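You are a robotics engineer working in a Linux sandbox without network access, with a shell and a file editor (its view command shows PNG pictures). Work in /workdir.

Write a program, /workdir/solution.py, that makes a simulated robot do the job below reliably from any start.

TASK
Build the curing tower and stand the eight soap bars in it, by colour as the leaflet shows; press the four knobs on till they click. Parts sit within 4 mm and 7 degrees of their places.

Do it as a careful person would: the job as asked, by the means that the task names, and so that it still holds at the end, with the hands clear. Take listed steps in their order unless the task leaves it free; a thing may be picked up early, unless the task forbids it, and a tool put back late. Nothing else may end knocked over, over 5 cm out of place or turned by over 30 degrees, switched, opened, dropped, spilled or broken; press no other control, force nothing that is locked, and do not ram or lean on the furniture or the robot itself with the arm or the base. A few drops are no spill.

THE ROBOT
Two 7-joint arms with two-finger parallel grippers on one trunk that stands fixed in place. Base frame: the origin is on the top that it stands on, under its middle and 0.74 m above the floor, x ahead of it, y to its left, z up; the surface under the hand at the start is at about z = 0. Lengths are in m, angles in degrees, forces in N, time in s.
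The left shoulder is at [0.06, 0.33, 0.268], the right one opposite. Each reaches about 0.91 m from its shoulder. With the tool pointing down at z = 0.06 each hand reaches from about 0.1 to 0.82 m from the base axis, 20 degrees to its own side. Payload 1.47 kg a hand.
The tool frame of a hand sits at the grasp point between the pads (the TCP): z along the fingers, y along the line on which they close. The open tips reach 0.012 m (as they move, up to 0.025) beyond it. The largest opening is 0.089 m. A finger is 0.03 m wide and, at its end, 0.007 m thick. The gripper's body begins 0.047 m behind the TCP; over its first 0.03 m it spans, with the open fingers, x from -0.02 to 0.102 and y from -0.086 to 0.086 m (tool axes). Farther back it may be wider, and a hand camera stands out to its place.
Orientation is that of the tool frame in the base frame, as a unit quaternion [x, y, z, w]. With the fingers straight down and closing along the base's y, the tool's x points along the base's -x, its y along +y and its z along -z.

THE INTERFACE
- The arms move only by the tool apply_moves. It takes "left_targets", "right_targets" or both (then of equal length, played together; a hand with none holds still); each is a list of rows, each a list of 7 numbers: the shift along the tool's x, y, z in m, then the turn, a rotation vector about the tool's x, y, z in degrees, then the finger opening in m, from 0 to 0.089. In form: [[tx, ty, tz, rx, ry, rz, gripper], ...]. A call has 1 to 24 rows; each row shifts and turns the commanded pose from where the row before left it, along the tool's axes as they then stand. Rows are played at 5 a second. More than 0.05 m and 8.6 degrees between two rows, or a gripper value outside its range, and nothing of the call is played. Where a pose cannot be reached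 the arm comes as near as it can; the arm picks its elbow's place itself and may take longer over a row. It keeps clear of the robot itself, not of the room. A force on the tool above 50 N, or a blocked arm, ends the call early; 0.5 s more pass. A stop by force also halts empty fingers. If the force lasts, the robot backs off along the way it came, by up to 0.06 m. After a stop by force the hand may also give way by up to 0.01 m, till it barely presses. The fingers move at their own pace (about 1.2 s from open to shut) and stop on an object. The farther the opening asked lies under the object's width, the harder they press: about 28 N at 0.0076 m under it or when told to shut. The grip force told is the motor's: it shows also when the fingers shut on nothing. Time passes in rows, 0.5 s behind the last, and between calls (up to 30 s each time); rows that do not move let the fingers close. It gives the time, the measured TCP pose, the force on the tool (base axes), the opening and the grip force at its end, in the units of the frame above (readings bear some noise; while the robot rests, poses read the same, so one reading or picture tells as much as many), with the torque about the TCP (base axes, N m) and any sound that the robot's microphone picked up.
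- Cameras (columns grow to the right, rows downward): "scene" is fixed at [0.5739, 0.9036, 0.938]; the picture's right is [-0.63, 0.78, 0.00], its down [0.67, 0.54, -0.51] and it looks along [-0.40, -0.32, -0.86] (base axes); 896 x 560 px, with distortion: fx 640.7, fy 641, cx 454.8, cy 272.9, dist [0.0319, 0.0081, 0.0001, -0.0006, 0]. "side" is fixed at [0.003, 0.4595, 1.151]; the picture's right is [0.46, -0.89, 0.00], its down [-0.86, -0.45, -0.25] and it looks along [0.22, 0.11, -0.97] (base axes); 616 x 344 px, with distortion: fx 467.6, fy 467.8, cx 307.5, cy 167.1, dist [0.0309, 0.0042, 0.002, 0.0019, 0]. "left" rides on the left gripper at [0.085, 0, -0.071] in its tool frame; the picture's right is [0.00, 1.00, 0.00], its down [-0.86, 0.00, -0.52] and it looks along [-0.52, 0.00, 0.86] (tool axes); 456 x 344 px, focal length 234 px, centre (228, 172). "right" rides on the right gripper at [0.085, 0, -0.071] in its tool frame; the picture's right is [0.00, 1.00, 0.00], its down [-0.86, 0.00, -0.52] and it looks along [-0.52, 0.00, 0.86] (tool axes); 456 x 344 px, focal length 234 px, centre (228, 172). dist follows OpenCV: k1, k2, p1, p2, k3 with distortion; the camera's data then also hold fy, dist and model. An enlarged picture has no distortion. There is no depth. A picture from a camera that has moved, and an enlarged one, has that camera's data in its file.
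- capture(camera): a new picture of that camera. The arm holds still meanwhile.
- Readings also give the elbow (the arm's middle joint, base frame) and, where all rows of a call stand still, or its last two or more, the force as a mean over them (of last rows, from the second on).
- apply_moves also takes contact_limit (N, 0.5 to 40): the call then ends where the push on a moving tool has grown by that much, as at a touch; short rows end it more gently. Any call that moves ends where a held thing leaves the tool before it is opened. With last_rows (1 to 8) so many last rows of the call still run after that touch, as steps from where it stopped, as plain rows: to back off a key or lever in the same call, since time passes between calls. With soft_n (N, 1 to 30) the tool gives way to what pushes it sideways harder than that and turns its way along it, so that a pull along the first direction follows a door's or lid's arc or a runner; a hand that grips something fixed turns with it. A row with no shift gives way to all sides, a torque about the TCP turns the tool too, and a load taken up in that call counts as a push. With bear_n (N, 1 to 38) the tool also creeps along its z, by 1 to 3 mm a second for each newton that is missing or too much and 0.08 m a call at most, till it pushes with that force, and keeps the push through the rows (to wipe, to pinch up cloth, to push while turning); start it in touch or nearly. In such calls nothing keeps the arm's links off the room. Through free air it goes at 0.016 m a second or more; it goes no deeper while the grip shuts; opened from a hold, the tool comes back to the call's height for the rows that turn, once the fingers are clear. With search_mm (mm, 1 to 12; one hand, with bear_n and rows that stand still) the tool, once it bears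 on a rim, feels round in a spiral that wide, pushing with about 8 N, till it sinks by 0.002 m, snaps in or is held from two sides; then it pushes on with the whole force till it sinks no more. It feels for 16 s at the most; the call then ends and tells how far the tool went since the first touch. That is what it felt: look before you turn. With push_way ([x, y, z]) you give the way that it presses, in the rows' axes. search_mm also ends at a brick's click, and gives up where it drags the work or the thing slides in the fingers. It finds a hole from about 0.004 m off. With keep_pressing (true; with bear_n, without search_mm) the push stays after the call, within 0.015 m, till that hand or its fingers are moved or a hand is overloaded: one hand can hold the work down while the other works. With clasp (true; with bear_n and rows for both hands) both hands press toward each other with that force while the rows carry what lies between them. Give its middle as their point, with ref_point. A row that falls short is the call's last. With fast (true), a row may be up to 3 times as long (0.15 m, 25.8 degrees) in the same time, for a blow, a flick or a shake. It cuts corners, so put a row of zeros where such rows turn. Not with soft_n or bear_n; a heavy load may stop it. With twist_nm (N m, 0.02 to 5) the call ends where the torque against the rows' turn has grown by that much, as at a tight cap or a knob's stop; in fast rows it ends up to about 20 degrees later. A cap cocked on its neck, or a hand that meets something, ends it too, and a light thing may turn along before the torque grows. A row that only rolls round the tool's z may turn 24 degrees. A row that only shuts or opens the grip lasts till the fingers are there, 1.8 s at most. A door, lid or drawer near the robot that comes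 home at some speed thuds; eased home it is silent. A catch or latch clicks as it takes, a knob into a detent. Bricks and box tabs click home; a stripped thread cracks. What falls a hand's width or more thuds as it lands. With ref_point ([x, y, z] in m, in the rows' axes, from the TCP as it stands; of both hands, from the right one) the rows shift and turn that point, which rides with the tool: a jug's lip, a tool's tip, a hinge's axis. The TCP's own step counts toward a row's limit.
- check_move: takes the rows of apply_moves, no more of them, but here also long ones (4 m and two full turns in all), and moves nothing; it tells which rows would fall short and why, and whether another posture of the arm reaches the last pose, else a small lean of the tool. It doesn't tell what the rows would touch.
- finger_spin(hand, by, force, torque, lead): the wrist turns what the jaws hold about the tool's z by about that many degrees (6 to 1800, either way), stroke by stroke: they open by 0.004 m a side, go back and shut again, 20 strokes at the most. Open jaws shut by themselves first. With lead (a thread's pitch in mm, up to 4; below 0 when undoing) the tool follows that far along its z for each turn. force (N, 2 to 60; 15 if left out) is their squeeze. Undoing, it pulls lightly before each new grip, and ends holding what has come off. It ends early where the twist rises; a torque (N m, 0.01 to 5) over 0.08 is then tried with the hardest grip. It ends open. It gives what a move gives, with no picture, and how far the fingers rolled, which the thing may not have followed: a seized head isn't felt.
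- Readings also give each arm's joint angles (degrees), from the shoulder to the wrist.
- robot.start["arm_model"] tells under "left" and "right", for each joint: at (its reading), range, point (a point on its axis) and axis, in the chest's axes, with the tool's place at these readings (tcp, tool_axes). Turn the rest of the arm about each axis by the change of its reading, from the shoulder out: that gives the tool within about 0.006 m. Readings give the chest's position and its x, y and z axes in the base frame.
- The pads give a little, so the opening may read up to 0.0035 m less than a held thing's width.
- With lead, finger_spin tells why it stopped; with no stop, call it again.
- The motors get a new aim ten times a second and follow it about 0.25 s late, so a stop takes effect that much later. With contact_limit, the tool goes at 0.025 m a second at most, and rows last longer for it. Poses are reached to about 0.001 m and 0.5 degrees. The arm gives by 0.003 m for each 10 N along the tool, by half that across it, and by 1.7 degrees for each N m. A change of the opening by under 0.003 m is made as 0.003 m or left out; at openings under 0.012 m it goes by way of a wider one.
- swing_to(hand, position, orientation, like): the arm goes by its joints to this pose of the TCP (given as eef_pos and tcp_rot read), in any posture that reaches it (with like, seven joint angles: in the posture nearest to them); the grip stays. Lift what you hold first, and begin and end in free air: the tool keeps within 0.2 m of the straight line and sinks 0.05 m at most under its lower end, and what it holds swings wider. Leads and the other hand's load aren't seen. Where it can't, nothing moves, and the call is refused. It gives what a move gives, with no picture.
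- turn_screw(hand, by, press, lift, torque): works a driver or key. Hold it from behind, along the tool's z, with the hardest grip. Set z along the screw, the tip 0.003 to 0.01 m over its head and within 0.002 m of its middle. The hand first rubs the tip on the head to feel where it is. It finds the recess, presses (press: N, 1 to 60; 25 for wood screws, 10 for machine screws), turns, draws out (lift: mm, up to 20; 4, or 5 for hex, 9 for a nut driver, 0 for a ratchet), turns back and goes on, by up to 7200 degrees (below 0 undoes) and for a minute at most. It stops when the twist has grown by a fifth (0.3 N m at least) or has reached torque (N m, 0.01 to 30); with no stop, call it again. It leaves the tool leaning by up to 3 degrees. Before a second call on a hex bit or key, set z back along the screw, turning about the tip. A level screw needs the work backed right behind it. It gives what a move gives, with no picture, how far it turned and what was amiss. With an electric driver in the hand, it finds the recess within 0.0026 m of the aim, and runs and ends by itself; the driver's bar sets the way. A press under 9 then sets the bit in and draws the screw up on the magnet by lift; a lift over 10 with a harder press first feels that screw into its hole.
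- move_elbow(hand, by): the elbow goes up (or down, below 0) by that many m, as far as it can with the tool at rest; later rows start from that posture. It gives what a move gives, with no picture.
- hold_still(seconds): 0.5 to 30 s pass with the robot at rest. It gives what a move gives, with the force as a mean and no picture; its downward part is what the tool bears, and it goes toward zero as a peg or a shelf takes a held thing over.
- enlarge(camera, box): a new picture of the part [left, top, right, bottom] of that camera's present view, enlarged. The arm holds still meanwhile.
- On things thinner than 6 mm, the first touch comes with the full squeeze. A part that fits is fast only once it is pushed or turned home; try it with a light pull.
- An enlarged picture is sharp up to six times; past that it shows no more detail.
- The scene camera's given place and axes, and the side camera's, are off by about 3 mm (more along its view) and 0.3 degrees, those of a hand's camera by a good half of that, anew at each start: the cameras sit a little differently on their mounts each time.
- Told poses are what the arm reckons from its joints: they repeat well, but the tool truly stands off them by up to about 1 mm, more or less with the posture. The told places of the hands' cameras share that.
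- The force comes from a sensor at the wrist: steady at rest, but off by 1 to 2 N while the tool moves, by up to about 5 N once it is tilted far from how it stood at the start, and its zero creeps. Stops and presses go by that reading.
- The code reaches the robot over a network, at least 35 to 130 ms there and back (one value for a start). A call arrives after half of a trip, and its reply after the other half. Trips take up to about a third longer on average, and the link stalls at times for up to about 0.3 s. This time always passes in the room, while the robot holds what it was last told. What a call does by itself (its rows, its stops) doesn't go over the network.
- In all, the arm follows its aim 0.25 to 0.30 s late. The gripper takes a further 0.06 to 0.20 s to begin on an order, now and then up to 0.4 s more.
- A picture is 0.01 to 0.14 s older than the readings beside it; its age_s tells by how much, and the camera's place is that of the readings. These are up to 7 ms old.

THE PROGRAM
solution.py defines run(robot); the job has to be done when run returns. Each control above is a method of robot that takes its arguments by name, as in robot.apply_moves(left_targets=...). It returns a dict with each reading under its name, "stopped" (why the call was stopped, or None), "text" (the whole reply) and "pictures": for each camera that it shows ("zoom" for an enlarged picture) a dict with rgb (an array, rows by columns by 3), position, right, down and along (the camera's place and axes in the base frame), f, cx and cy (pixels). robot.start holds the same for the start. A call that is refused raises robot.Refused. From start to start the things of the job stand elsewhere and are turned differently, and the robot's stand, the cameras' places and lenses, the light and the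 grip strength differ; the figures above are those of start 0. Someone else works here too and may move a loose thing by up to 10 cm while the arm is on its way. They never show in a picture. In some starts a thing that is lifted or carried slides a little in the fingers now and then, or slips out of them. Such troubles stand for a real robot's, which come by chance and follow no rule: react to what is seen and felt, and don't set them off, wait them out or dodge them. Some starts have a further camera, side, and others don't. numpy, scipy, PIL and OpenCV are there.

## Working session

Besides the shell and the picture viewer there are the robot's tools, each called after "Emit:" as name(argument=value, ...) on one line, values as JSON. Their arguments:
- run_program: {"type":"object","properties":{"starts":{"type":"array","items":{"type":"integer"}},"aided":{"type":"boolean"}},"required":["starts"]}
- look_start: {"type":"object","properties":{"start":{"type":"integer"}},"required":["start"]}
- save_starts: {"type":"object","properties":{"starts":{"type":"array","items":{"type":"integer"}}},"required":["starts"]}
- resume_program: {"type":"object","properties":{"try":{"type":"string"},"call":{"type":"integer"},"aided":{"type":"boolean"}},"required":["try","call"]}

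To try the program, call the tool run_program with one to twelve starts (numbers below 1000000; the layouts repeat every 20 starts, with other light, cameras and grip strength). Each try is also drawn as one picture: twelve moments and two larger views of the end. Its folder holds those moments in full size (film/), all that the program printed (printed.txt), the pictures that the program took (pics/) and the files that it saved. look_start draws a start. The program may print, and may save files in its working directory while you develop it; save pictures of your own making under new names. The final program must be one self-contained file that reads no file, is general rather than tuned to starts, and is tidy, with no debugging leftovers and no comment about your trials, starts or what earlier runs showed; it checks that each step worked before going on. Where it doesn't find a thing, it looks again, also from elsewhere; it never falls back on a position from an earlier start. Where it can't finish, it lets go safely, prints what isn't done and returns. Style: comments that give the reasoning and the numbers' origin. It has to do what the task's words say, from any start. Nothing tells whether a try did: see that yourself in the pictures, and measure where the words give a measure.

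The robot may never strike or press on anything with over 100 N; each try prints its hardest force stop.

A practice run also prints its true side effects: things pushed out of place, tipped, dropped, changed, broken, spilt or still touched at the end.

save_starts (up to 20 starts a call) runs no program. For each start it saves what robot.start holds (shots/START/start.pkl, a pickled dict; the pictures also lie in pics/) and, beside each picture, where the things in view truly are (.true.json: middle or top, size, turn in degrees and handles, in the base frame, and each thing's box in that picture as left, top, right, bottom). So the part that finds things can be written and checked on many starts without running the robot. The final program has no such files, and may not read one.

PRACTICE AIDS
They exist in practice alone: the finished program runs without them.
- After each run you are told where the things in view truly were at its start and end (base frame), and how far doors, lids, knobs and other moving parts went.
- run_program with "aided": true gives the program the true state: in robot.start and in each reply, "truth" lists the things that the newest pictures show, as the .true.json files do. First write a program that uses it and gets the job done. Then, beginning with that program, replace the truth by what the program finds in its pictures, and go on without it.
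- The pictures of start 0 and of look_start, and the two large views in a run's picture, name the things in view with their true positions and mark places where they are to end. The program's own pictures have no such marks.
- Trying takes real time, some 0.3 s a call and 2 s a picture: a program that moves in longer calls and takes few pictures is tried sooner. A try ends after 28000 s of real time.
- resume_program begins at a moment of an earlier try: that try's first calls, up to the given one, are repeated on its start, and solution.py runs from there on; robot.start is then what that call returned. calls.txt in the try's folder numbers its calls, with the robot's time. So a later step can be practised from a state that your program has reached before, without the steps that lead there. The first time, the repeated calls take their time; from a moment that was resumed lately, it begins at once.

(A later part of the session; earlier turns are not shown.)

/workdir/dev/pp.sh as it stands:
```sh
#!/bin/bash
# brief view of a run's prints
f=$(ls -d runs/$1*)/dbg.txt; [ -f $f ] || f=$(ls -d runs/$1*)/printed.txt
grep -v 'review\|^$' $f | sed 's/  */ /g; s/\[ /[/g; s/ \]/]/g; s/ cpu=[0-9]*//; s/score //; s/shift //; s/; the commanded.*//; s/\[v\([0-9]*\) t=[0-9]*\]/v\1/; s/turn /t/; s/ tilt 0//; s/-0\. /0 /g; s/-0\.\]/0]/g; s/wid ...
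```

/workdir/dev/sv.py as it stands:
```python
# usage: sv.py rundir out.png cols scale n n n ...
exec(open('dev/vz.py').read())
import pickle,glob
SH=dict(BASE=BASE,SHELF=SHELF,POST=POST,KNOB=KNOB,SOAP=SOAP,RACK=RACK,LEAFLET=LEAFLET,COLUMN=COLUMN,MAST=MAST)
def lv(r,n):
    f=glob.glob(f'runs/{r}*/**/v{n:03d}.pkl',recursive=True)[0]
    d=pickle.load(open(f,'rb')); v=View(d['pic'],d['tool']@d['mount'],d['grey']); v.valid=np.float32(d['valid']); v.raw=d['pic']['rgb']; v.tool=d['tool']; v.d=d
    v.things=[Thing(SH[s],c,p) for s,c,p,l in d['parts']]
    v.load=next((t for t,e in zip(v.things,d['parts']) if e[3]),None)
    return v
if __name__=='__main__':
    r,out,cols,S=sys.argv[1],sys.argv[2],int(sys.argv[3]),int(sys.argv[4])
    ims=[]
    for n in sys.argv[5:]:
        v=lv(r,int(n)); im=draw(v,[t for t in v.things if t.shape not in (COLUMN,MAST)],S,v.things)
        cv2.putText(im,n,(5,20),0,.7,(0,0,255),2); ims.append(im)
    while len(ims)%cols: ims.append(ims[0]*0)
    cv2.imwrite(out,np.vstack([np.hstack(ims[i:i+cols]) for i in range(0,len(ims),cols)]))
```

```bash
cd /workdir; dev/pp.sh 023_start43 800 | grep -v ^found | sed -n '/== knob/,$p' | head -24; echo; dev/pp.sh 023_start49 500 | sed -n '/== shelf/,$p' | head -3; dev/pp.sh 023_start45 600 | grep -B1 "not to be seen"
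```

```text
== knob [-0.108 -0.031] take left at [0.278 0.13 0.012] w223 tool [0. 0. 27.] | v43 | v44 | load 1.18 [0 -0.1 0] t0.1 | tower 0.80 [-0.9 0.2 -0.2] t-0.10 | v45 | load 1.22 [0 0 0] t0.1 | tower 0.81 [-0.4 -0.1 0.] t-0.07 | touch at [0.4 -0.1 2.4] | knob top at [1.3 0. 2.6] | heard snap apply_moves | pressed 20 [3.9 -0.6 1.1] | MISS [-2.8 1. -11.5] |
== knob [-0.108 0.031] take left at [0.321 0.298 0.012] w223 tool [-2. 0. 29.] tilt 7 | v46 | v47 TRUE [0.3 0.2 -0.3] tilt 1 | load 0.79 [0. 0.1 0] t-0.1 | tower 0.91 [1.5 0 0.4] t-0.07 | v48 TRUE [-0.3 0.1 0.3] tilt 1 | load 0.90 [0. 0.1 0] t-0.1 | tower 0.91 [0.2 0.1 0.2] t-0.02 | touch at [-0.4 0.3 2.] | knob top at [0. 0.8 50.2] | pressed 20 [0.2 0.9 41.6] | pressed 28 [0.3 0.9 40.4] | pressed 36 [0. 0.9 39.5] | v49 | tower 0.87 [-0.2 -0.3 0.2] t-0.03 | seated 0.53 0.56 off [0.3 0.1 0.3] [0.1 0 0.] |
knob: the knob did not click REFUSED [126.0, 76.0, -164.0, 132.0, 19.0, 122.0, -60.0] [149.0, 101.0, -149.0, 172.0, 32.0, 107.0, -48.0] | REFUSED [136.0, 89.0, -156.0, 152.0, 26.0, 115.0, -55.0] [149.0, 101.0, -149.0, 172.0, 32.0, 107.0, -48.0] | REFUSED [141.0, 95.0, -152.0, 162.0, 29.0, 112.0, -53.0] [149.0, 101.0, -149.0, 172.0, 32.0, 107.0, -48.0] | REFUSED [141.0, 95.0, -152.0, 162.0, 29.0, 112.0, -53.0] [145.0, 98.0, -151.0, 167.0, 30.0, 109.0, -51.0] |
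knob: a swing was refused: it found no way there; nothing moved REFUSED [141.0, 95.0, -152.0, 162.0, 29.0, 112.0, -53.0] [150.0, 95.0, -155.0, 168.0, 26.0, 106.0, -75.0] | REFUSED [145.0, 95.0, -153.0, 165.0, 28.0, 109.0, -65.0] [150.0, 95.0, -155.0, 168.0, 26.0, 106.0, -75.0] | REFUSED [145.0, 95.0, -153.0, 165.0, 28.0, 109.0, -65.0] [148.0, 95.0, -154.0, 166.0, 27.0, 107.0, -70.0] | REFUSED [145.0, 95.0, -153.0, 165.0, 28.0, 109.0, -65.0] [146.0, 95.0, -154.0, 165.0, 27.0, 108.0, -67.0] |
knob: a swing was refused: it found no way there; nothing moved knob top at [0.4 0.2 2.2] tilt 10 | heard snap apply_moves | pressed 20 [2.8 -2.1 0.4] | MISS [-2. 2.1 -9.9] |
== knob [0.108 -0.031] take left at [0.379 0.189 0.012] w223 tool [0. 0. 27.] | v50 | v51 | load 1.09 [0 -0.7 0] t-0.1 | tower 0.81 [-0.3 -1. -0.2] t-0.01 | v52 | load 1.21 [0 -0.2 0] t0.1 | tower 0.82 [-0.2 0.4 -0.2] t0.10 | touch at [0.4 0. 9.3] | SEARCH False to [1.7 -3.5 1.2] | MISS [-2.3 -1.7 -3.4] | knob top at [1. 0.7 1.7] | heard snap apply_moves | pressed 20 [3.9 3.1 0.2] | MISS [-2.8 -2.7 -11.7] |
== knob [0.108 0.031] take left at [0.259 0.224 0.012] w223 tool [-6. 0. 28.] tilt 7 | v53 | v54 TRUE [-0.4 0.5 0.2] | load 1.01 [0. 0 0.] t-0.1 | tower 0.85 [-0.1 -0.3 -0.4] t0.00 | v55 TRUE [0. 0.3 0.1] | load 1.12 [0. 0. 0] t-0.0 | tower 0.82 [-0.3 -0.3 -0.2] t-0.17 | touch at [0.2 0. 2.] | knob top at [0.9 0.4 2.1] | heard snap apply_moves | pressed 20 [3.1 3.3 0.8] | MISS [-2.6 -2.7 -11.2] |
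== yellow bar [-0.066 0.] take left at [0.102 0.565 0.024] w22 tool [0. 0. 48.] | v56 | v57 TRUE [0.5 0.8 -0.4] | load 1.60 [0. 0.3 0] t0.3 | tower 0.73 [0.1 0.7 0.2] t0.12 | v58 TRUE [0.9 0. 0.] | load 1.45 [0. 0.1 0.] t0.2 | tower 0.80 [0. -0.2 0.3] t0.13 | touch at [1.1 0.4 1.1] | v59 | tower 0.84 [1.6 0.7 0.1] t-0.11 | seated 0.69 0.71 off [0.1 -0.4 0.] [-1. -0.1 -0.1] |
== pink bar [-0.024 0.] take left at [0.131 0.667 0.024] w56 tool [0. 0. 42.] | v60 | v61 TRUE [-0.3 -0.1 -0.4] | load 1.62 [0. -0.3 0] t-0.7 | tower 0.77 [-0.8 -0.4 0.] t0.04 | v62 TRUE [0 0.2 0.5] tilt 1 | load 1.55 [0. -0.1 0] t-0.3 | tower 0.77 [-7.6 -72.7 -0.6] t0.75 | MISS [1. 2.9 5.4] | MISS [1. -1.6 2.9] |
pink bar: the arm did not get there: None MISS [-2. -1.4 -9.2] | v63 TRUE [-7.3 -6.8 0.3] tilt 51 | load 0.91 [3.6 -0.1 0] t-0.2 | tower 0.43 [7.9 73.4 0.4] t-0.58 |
pink bar: the hand met something on its way down v64 TRUE [-10.1 -6.6 0.5] tilt 51 | load 1.05 [0 0.1 0.] t-0.1 | tower 0.62 [0.2 -0.4 0.1] t0.19 |
pink bar: the hand met something on its way down v65 TRUE [-11. -7.1 0.2] tilt 51 | load 0.93 [0. 0. 0] t-0.1 |
pink bar: the part was set down, to be looked at and taken anew v66 | v67 | v68 |
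== pink bar [0.024 0.] take left at [0.028 0.621 0.028] w22 tool [0. 32. 41.] tilt 30 | REFUSED [-28.0, -61.0, -20.0, 169.0, -42.0, 68.0, -81.0] [-67.0, -55.0, -33.0, 181.0, -70.0, 42.0, -102.0] | REFUSED [-47.0, -58.0, -27.0, 175.0, -56.0, 55.0, -92.0] [-67.0, -55.0, -33.0, 181.0, -70.0, 42.0, -102.0] | REFUSED [-57.0, -56.0, -30.0, 178.0, -63.0, 48.0, -97.0] [-67.0, -55.0, -33.0, 181.0, -70.0, 42.0, -102.0] | REFUSED [-62.0, -56.0, -32.0, 179.0, -67.0, 45.0, -100.0] [-67.0, -55.0, -33.0, 181.0, -70.0, 42.0, -102.0] |
pink bar: a swing was refused: it found no way there; nothing moved take left at [0.028 0.621 0.028] w22 tool [0. 36. 35.] tilt 30 | v73 | LOST pink [0.028 0.621 0.028] 0.29 |
pink bar: a part is not where it was seen v74 | v75 | v76 | v77 | v78 | v79 | v80 | v81 | v82 | v83 | v84 | v85 | v86 | v87 | v88 |
pink bar: a part is not where it was seen v90 | v91 | v92 | v93 | v94 | v95 | v96 | v97 | v98 | v99 | v100 | v101 | v102 | v103 | v104 | v105 | v106 | v107 |
pink bar: the part is not in its seat v114 | v115 | v116 | v117 | v118 | v119 | v120 | v121 | v122 |
pink bar: a part is not where it was seen v124 | v125 | v126 | v127 | v128 | v129 | v130 | v131 | v132 | v133 | v134 | v135 | v136 | v137 | v138 | v139 | v140 | v141 | v142 | v143 | v144 | v145 |
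pink bar: the fingers shut to 0 mm v147 | v148 | v149 | v150 | v151 | v152 | v153 | v154 | v155 | v156 | v157 | v158 | v159 | v160 | v161 | v162 | v163 | v164 |
pink bar: a part is not where it was seen v166 | v167 | v168 |
pink bar: the fingers shut to 0 mm v170 | v171 | v172 |
Not done: pink bar, yellow bar
time 2337 looks 172 cpu 1027

== shelf [0. 0.] take left at [0.396 0.391 0.009] w1 tool [0 -12. 47.] tilt 15 | v43 |
shelf: there is no free way
shelf: there is no free way
== knob [0.108 0.031] take left at [0.13 0.214 0.011] w223 tool [10. 0. 31.] tilt 30 | v52 | v53 | load 1.43 [2.4 0.1 -0.2] t0.7 | tower 0.35 [0.6 1.2 0.] t-0.20 |
knob: the tower is not to be seen v54 | load 1.55 [0 0 -0.1] t0.5 | tower 0.27 [-0.1 -0.3 0.] t-0.87 |
knob: the tower is not to be seen v55 | load 1.55 [0 0 -0.1] t0.4 | tower 0.62 [1.7 2.8 0.2] t1.27 | v56 | load 1.52 [0 -0.1 0] t0.4 | tower 0.27 [0.3 -0.2 0] t-0.13 |
knob: the tower is not to be seen v57 | load 1.51 [1.9 -0.4 0] t0.5 | tower 0.41 [-0.5 -0.8 0.1] t-0.64 | v58 | load 1.59 [0 -0.1 0] t0.5 | tower 0.52 [0.2 -0.2 0] t-0.08 | touch at [0.3 -0.2 5.2] | SEARCH False to [0.8 -7.9 -3.2] | MISS [-1.6 -0.1 -1.8] | knob top at [0.3 -0.1 1.8] | heard snap apply_moves | pressed 20 [2.2 -1.3 0] | MISS [-2. 1.7 -10.] |
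```

```bash
cd /workdir && export OMP_NUM_THREADS=1 && python3 dev/sv.py 023_start43 /tmp/a.png 3 1 59 61 62 63 64 66 69 72 73; dev/pp.sh 023_start43 700 | sed -n '/taken anew/,$p' | grep "^found" | head -5
```

```text
found pink [0.028 0.621 0.028] up 0.0 0.01 take left at [0.29 0.73 0.024] w56 tool [0. 0. 42.] | v69 | v70 TRUE [0.7 0.2 -0.4] | load 1.58 [0. -0.1 0] t-1.0 | tower 0.92 [-0.7 -0.8 -0.2] t-0.13 | v71 TRUE [-0.1 0.8 0.5] tilt 1 | load 1.61 [0. 0.1 0.] t-0.6 | tower 0.74 [-0.1 -0.6 0] t0.03 | touch at [-0.1 -0.1 0.7] | v72 | tower 0.60 [0.8 1.6 0] t-0.09 | seated 0.71 0.74 off [-0.1 -0.6 0] [0.5 0.1 0] |
found pink [0.036 0.614 0.028] up 0.0 -0.12 take left at [0.036 0.614 0.028] w22 tool [0. 24. 61.] tilt 45 | v89 | LOST pink [0.036 0.614 0.028] 0.25 |
found pink [0.001 0.645 0.011] up 0.0 -0.04 take left at [0.001 0.645 0.011] w56 tool [-16. 0. 40.] tilt 45 | v108 | v109 TRUE [-10.5 0. 0.] | load 0.20 [4.6 0.1 0.] t-0.0 | tower 0.73 [-0.8 -1.3 0] t-0.02 | v110 TRUE [-15. 0.5 -0.3] | load 0.41 [0. 0.3 0.] t-0.2 | tower 0.59 [-0.1 -0.2 0.2] t0.04 | touch at [0.4 -0.4 0.8] | v111 | tower 0.49 [0.8 0.9 0.] t-0.01 | seated -0.06 -0.06 off [0 0. 0] [0. 0 0.] | v112 | tower 0.55 [-0.6 -0.1 -0.1] t-0.01 | seated -0.02 -0.02 off [0. 0. 0] [0 0 0] | v113 | tower 0.65 [-0.3 0.5 0] t-0.07 | seated -0.03 -0.03 off [0. 0 0.] [0. 0. 0.] |
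found pink [0.041 0.548 0.011] up -0.0 -0.07 take left at [0.041 0.548 0.011] w56 tool [-16. 0. 40.] tilt 45 | v123 | LOST pink [0.041 0.548 0.011] 0.00 |
found pink [0.354 -0.034 0.028] up -0.0 -0.04 take left at [0.354 -0.034 0.028] w22 tool [0 -35. 58.] tilt 45 | v146 |
```

View /tmp/a.png

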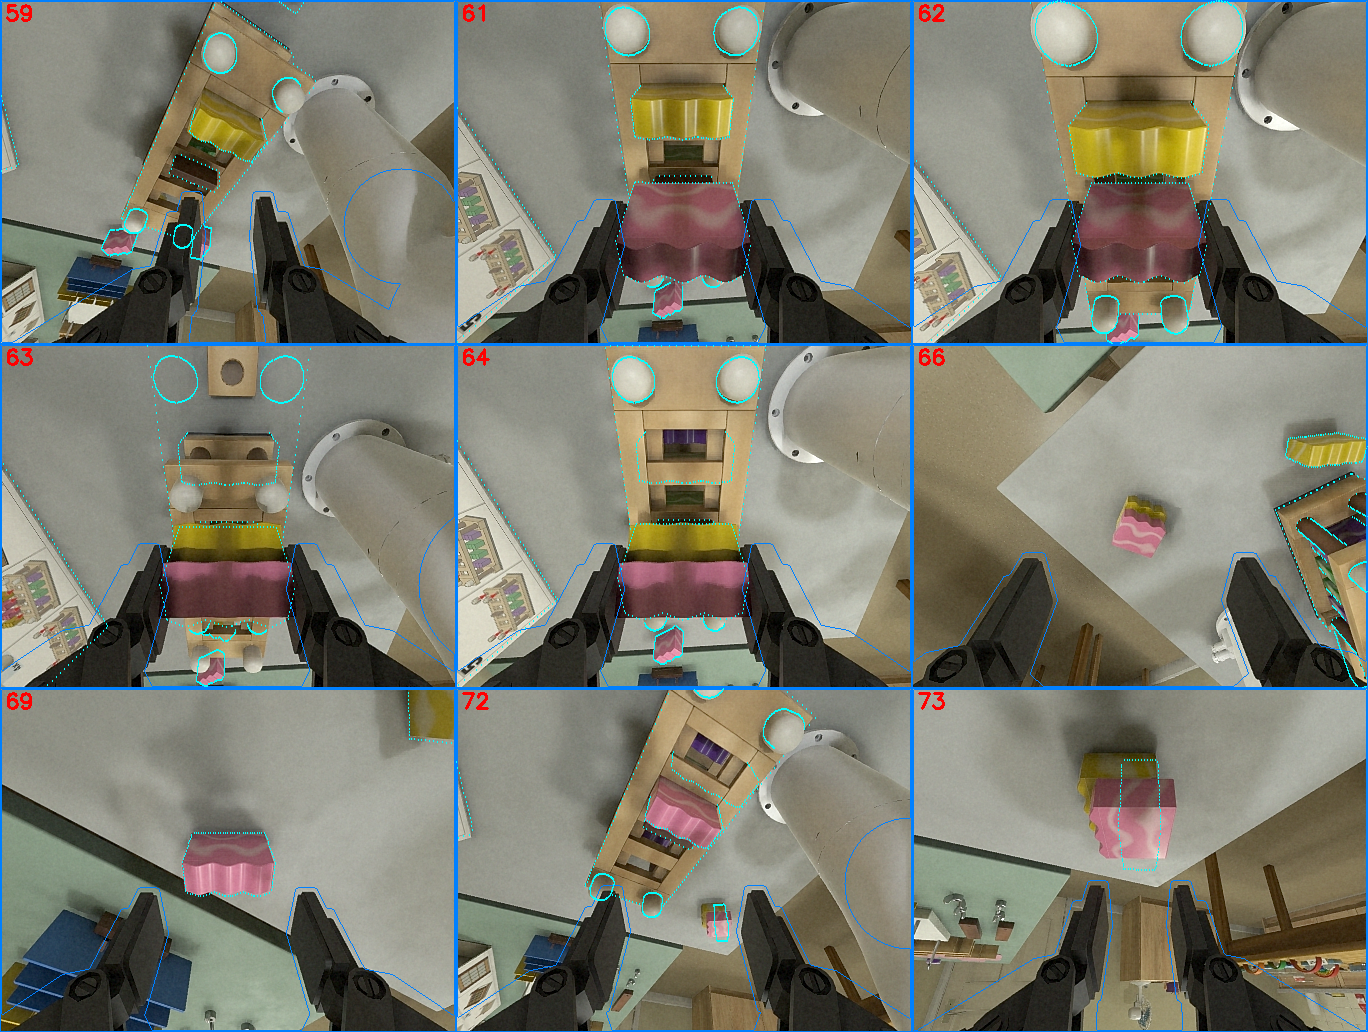

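```bash
cd /workdir; wc -l src/*.py
```

```text
   15 src/a_head.py
  130 src/b_geom.py
  127 src/c_shapes.py
  271 src/d_vision.py
  185 src/e_table.py
  102 src/f_body.py
  235 src/g_plan.py
  190 src/h_arm.py
  500 src/i_job.py
 1755 total
```

```bash
cd /workdir; cat src/a_head.py src/b_geom.py src/c_shapes.py
```

```text
"""Builds the soap curing tower."""
import itertools
from collections import Counter
from contextlib import suppress
from dataclasses import dataclass
from functools import lru_cache

import cv2
import numpy as np
from numpy.linalg import inv, norm
from scipy.spatial import ConvexHull, KDTree
from scipy.spatial.transform import Rotation

MM = 0.001
X, Y, Z = np.eye(3)
# ---------------------------------------------------------------- poses and solids
# A pose is a 4 x 4 matrix. Lengths are in m and angles in degrees, unless mm are named.

def shift(x=0.0, y=0.0, z=0.0):
    pose = np.eye(4)
    pose[:3, 3] = x, y, z
    return pose


def turn(axis, degrees=1.0):
    pose = np.eye(4)
    pose[:3, :3] = Rotation.from_rotvec(np.asarray(axis) * degrees, degrees=True).as_matrix()
    return pose


def about(point, motion):
    """The motion, with the point as its pivot."""
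    return shift(*point) @ motion @ shift(*-point)


def carry(pose, points):
    """Points given in the frame of the pose (or of a stack of poses), in its parent's."""
    points = np.asarray(points)
    if points.ndim == 1:
        return pose[..., :3, :3] @ points + pose[..., :3, 3]
    return points @ np.swapaxes(pose[..., :3, :3], -1, -2) + pose[..., None, :3, 3]


def turn_of(pose):
    """The rotation vector of a pose."""
    return Rotation.from_matrix(pose[:3, :3]).as_rotvec(degrees=True)


def angle(a, b):
    """The angle between unit vectors."""
    return np.degrees(np.arccos(np.clip(a @ b, -1, 1)))


def unit(vectors):
    return vectors / (norm(vectors, axis=-1, keepdims=True) + 1e-12)


def ramp(value, zero, one):
    return np.clip((value - zero) / (one - zero), 0, 1)


def lattice(*axes):
    return np.stack(np.meshgrid(*axes, indexing="ij"), -1).reshape(-1, len(axes))


def span(reach, step):
    """Values from -reach to reach, with 0 among them."""
    return np.arange(-int(reach / step), int(reach / step) + 1) * step


class Solid:
    """The convex hull of points given in mm: its corners, bounding planes and edges."""

    def __init__(self, points):
        points = np.asarray(points, float) * MM
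        hull = ConvexHull(points)
        normals = hull.equations[:, :3]
        self.corners = points[hull.vertices]
        self.planes = np.unique(hull.equations.round(6), axis=0)
        # For each edge: its two ends and the normals of its two faces.
        self.edges = np.array([
            (*points[np.delete(hull.simplices[i], k)], normals[i], normals[j])
            for i, neighbours in enumerate(hull.neighbors) for k, j in enumerate(neighbours)
            if i < j and normals[i] @ normals[j] < 0.99999])

    def skin(self, spacing):
        """Points spread over the surface."""
        spread = [np.linspace(a, b, 2 + int(norm(b - a) / spacing))
                  for a, b in self.edges[:, :2]]
        grid = lattice(*[np.linspace(a, b, 2 + int((b - a) / spacing))
                         for a, b in zip(self.corners.min(0), self.corners.max(0))])
        height = (grid @ self.planes[:, :3].T + self.planes[:, 3]).max(1)
        points = np.vstack([self.corners, *spread, grid[(height < 1e-5) & (height > -spacing / 2)]])
        return points[np.unique((points / spacing * 1.5).round(), axis=0, return_index=True)[1]]


def box(xs, ys, zs):
    return Solid(lattice(xs, ys, zs))


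def lathe(profile, centre=(0, 0), sides=20):
    """A solid of revolution about z, from pairs of radius and height."""
    turns = np.arange(sides) * 2 * np.pi / sides
    return Solid([(centre[0] + r * np.cos(a), centre[1] + r * np.sin(a), z)
                  for r, z in profile for a in turns])


class Crowd:
    """Solids, each with its pose, for tests of distance and of the line of sight."""

    def __init__(self, members):
        self.planes = [(solid.planes @ inv(pose)).astype(np.float32) for solid, pose in members]
        corners = [carry(pose, solid.corners) for solid, pose in members]
        self.lows = np.reshape([points.min(0) for points in corners], (-1, 3))
        self.highs = np.reshape([points.max(0) for points in corners], (-1, 3))

    def distance(self, points, far=0.1):
        """From each point to the nearest solid; near corners it errs on the small side."""
        flat = points.reshape(-1, 3).T.astype(np.float32, order="C")
        nearest = np.full(flat.shape[1], far, np.float32)
        lows, highs = np.float32(self.lows - far), np.float32(self.highs + far)
        for i in np.flatnonzero(((flat.max(1) > lows) & (flat.min(1) < highs)).all(1)):
            near = ((flat > lows[i, :, None]) & (flat < highs[i, :, None])).all(0)
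            heights = self.planes[i][:, :3] @ flat[:, near] + self.planes[i][:, 3:]
            nearest[near] = np.minimum(nearest[near], heights.max(0))
        return nearest.reshape(points.shape[:-1])

    def hides(self, eye, points, margin=0.0):
        """Whether a solid, grown by the margin, is in the way from the eye to each point."""
        hidden = np.zeros(len(points), bool)
        rays = unit(points - eye)
        offsets = (self.lows + self.highs) / 2 - eye
        radii = norm(self.highs - self.lows, axis=1) / 2 + margin
        passing = (offsets ** 2).sum(1)[:, None] - (offsets @ rays.T) ** 2 < radii[:, None] ** 2
        for i in np.flatnonzero(passing.any(1)):
            planes = self.planes[i]
            start = planes[:, :3] @ eye[:, None] + planes[:, 3:] - margin
            end = planes[:, :3] @ points[passing[i]].T + planes[:, 3:] - margin
            outside = start[:, 0] > 0
            if outside.any():
                crossing = start / np.where(start == end, 1e-9, start - end)
                enters = np.where(end[outside] < 0, crossing[outside], 2).max(0)
                leaves = np.where(end[~outside] > 0, crossing[~outside], 1).min(0, initial=1)
                hidden[passing[i]] |= enters < leaves
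        return hidden
# ---------------------------------------------------------------- the kit
# Sizes are in mm, measured in close pictures. A part's origin is the middle of its foot.

class Shape:
    """What one kind of thing looks like, how it can lie, and where fingers can hold it.

    solids: its body. marks: dark patches on it. spins: how many turns about its z leave it
    the same. falls: turns that lay it down in other ways. holds: for each way to hold it,
    the turn about z that brings y onto the closing line, the width along that line, and
    the x and z extents of the face that the pads touch.
    """

    def __init__(self, solids, marks=(), spins=2, falls=(), holds=()):
        self.solids, self.marks, self.holds = list(solids), list(marks), holds
        self.round = spins > 2
        self.spins = np.array([turn(Z, 360 * k / spins) for k in range(spins)])
        self.corners = np.vstack([solid.corners for solid in self.solids])
        self.centre = (self.corners.min(0) + self.corners.max(0)) / 2
        self.radius = norm(self.corners - self.centre, axis=1).max()
        self.body = Crowd([(solid, np.eye(4)) for solid in self.solids])
        self.edges = np.vstack([solid.edges for solid in self.solids + self.marks])
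        self.is_mark = np.arange(len(self.edges)) >= sum(len(s.edges) for s in self.solids)
        self.skin = np.vstack([solid.skin(self.radius / 6) for solid in self.solids])
        self.rests = [np.eye(4)] + [self.grounded(fall) for fall in falls]

    def grounded(self, pose):
        """The pose, shifted till the lowest corner is on the table and the centre over the origin."""
        return shift(*-carry(pose, self.centre)[:2], -carry(pose, self.corners)[:, 2].min()) @ pose

    def settled(self, pose):
        """How it comes to rest when it is let go in this pose on the table."""
        ups = [pose[:3, :3] @ (rest @ spin)[2, :3] for rest in self.rests for spin in self.spins]
        up = max(ups, key=lambda up: up[2])
        righted = turn(unit(np.cross(up, Z)), angle(up, Z)) @ pose
        return shift(*carry(pose, self.centre)[:2]) @ self.grounded(righted)

    def outline(self, eye, count):
        """Points along the outline as seen from the eye, the outward direction at each, and
        whether it belongs to a mark."""
        a, b, face, other_face = self.edges.transpose(1, 0, 2)
        sight = unit(a + b - 2 * eye)
        across = np.cross(b - a, sight)
        on_outline = (face * sight).sum(1) * (other_face * sight).sum(1) < 0
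        length = norm(across, axis=1) * on_outline
        ends = np.cumsum(length)
        places = (np.arange(count) + 0.5) / count * ends[-1]
        edge = np.searchsorted(ends, places)
        points = b[edge] + (a - b)[edge] * ((ends[edge] - places) / length[edge])[:, None]
        outward = unit(across * (across * (face + other_face)).sum(1, keepdims=True) * 1e9)[edge]
        # Where one solid stands against another there is no outline, and a mark on the far
        # side does not show.
        mark = self.is_mark[edge]
        ray_ends = np.where(mark[:, None], points + 3 * MM * unit(eye - points),
                            eye + 2 * (points + 0.4 * MM * outward - eye))
        keep = ~self.body.hides(eye, ray_ends)
        return points[keep], outward[keep], mark[keep]


def wave_of_soap(middle):
    """One of the three waves of a bar's top, with the bar under it."""
    along = np.linspace(-0.5, 0.5, 9)
    side = [(middle + 56 / 3 * t, z) for t in along for z in (0, 46 + 2 * np.cos(2 * np.pi * t))]
    return Solid([(x, y, z) for x in (-11, 11) for y, z in side])


POST_PLACES = [(u, v) for u in (-108, 108) for v in (-31, 31)]
BASE = Shape([box((-126, 126), (-48, 48), (4, 24)),
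              box((-126, -90), (-48, 48), (4, 34)), box((90, 126), (-48, 48), (4, 34))],
             marks=[lathe([(10.5, 33.2), (10.5, 33.3)], place) for place in POST_PLACES])
HANDLE = box((-5, 5), (-24, 24), (16, 38))
SHELF = Shape([box((-126, 126), (-48, 48), (0, 16))],
              marks=[HANDLE] + [lathe([(5.5, 15.4), (5.5, 15.5)], place) for place in POST_PLACES],
              holds=[(90, 10, (-24, 24), (16, 38))])
SOAP = Shape([wave_of_soap(middle) for middle in (-56 / 3, 0, 56 / 3)],
             falls=[turn(Y, 90), turn(X, 90), turn(X, 180)],
             holds=[(90, 22, (-28, 28), (0, 46)), (0, 56, (-11, 11), (0, 44))])
POST = Shape([lathe([(10, 0), (10, 92)]), lathe([(5, 92), (5, 118.5), (3.8, 120)])],
             spins=24, falls=[turn(Y, 90)], holds=[(0, 20, (-3, 3), (0, 92))])
KNOB = Shape([lathe([(11.5, 0), (11.5, 15), (9.8, 19.8), (6, 23)])], marks=[lathe([(5.2, 0), (5.2, 0.1)])],
             spins=24, falls=[turn(Y, 90), turn(X, 180)], holds=[(0, 22.3, (-3, 3), (0, 16))])

TOWER = Shape([box((-126, 126), (-48, 48), (0, 143))])

# The posts come standing in a rack, 6 mm above the table. The leaflet leans back by 30 degrees.
RACK = Shape([box((-108, 108), (-26, 26), (0, 23))])
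IN_RACK = shift(z=0.006)
LEAFLET = Shape([Solid([(x + thick, y, z) for x, z in ((0, 0), (150, 262))
                        for y in (-210, 210) for thick in (0, 3)])], spins=1)


# ---------------------------------------------------------------- the hand
OPEN = 0.089
# The camera in the tool frame, as the interface gives it: right, down, along, position.
CAMERA_MOUNT = np.array([[0, -0.8557, -0.5175, 0.085], [1, 0, 0, 0],
                         [0, -0.5175, 0.8557, -0.071], [0, 0, 0, 1]])
PALM = [Solid([(x * side, y, z) for x, z in ((21, -47), (36, -75), (36, -150))
               for side in (-1, 1) for y in (-50, 50)]),
        box((-56, -32), (-18, 18), (-123, -86)),
        Solid(np.vstack([lattice((75, 108), (-16, 16), (-104, -66)),
                         lattice((35,), (-10, 10), (-135, -119))]))]


def fingertip(opening):
    """How far the tips lie beyond the TCP: the fingers swing on links of 55 mm."""
    return np.sqrt(0.055 ** 2 - (opening / 2 - 0.0082) ** 2) - 0.030


@lru_cache(None)
def fingers(opening_mm):
    """For each finger: its plate, the rib on its back, and its links."""
    half, tip = opening_mm / 2, fingertip(opening_mm * MM) / MM
    links = [(15, half + 2, tip - 40), (15, half + 18, tip - 44), (15, 15, -47), (15, 32, -47),
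             (7, 57 + 0.68 * half, tip - 66), (7, 57 + 0.68 * half, -75)]
    return [solid for side in (-1, 1) for solid in (
        box((-15, 15), side * np.array([half, half + 7.5]), (tip - 40, tip)),
        box((-9, 9), side * np.array([half, half + 14]), (tip - 45, tip - 8)),
        Solid([(x * face, y * side, z) for face in (-1, 1) for x, y, z in links]))]


def finger_end(side, inner, outer, half_width, tip):
    return Solid([(x * face, y * side, z) for face in (-1, 1) for y in (inner, outer) for x, z in (
        (half_width, -25), (half_width, tip - 1.2), (half_width - 1.2, tip))])


# The ends of the open fingers, plate and pad, more exactly: the camera is gauged by them.
OPEN_FINGERS = Shape([finger_end(side, *sizes) for side in (-1, 1)
                      for sizes in ((46.9, 51.9, 15, 11.5), (44.4, 46.9, 14, 10.5))])
```

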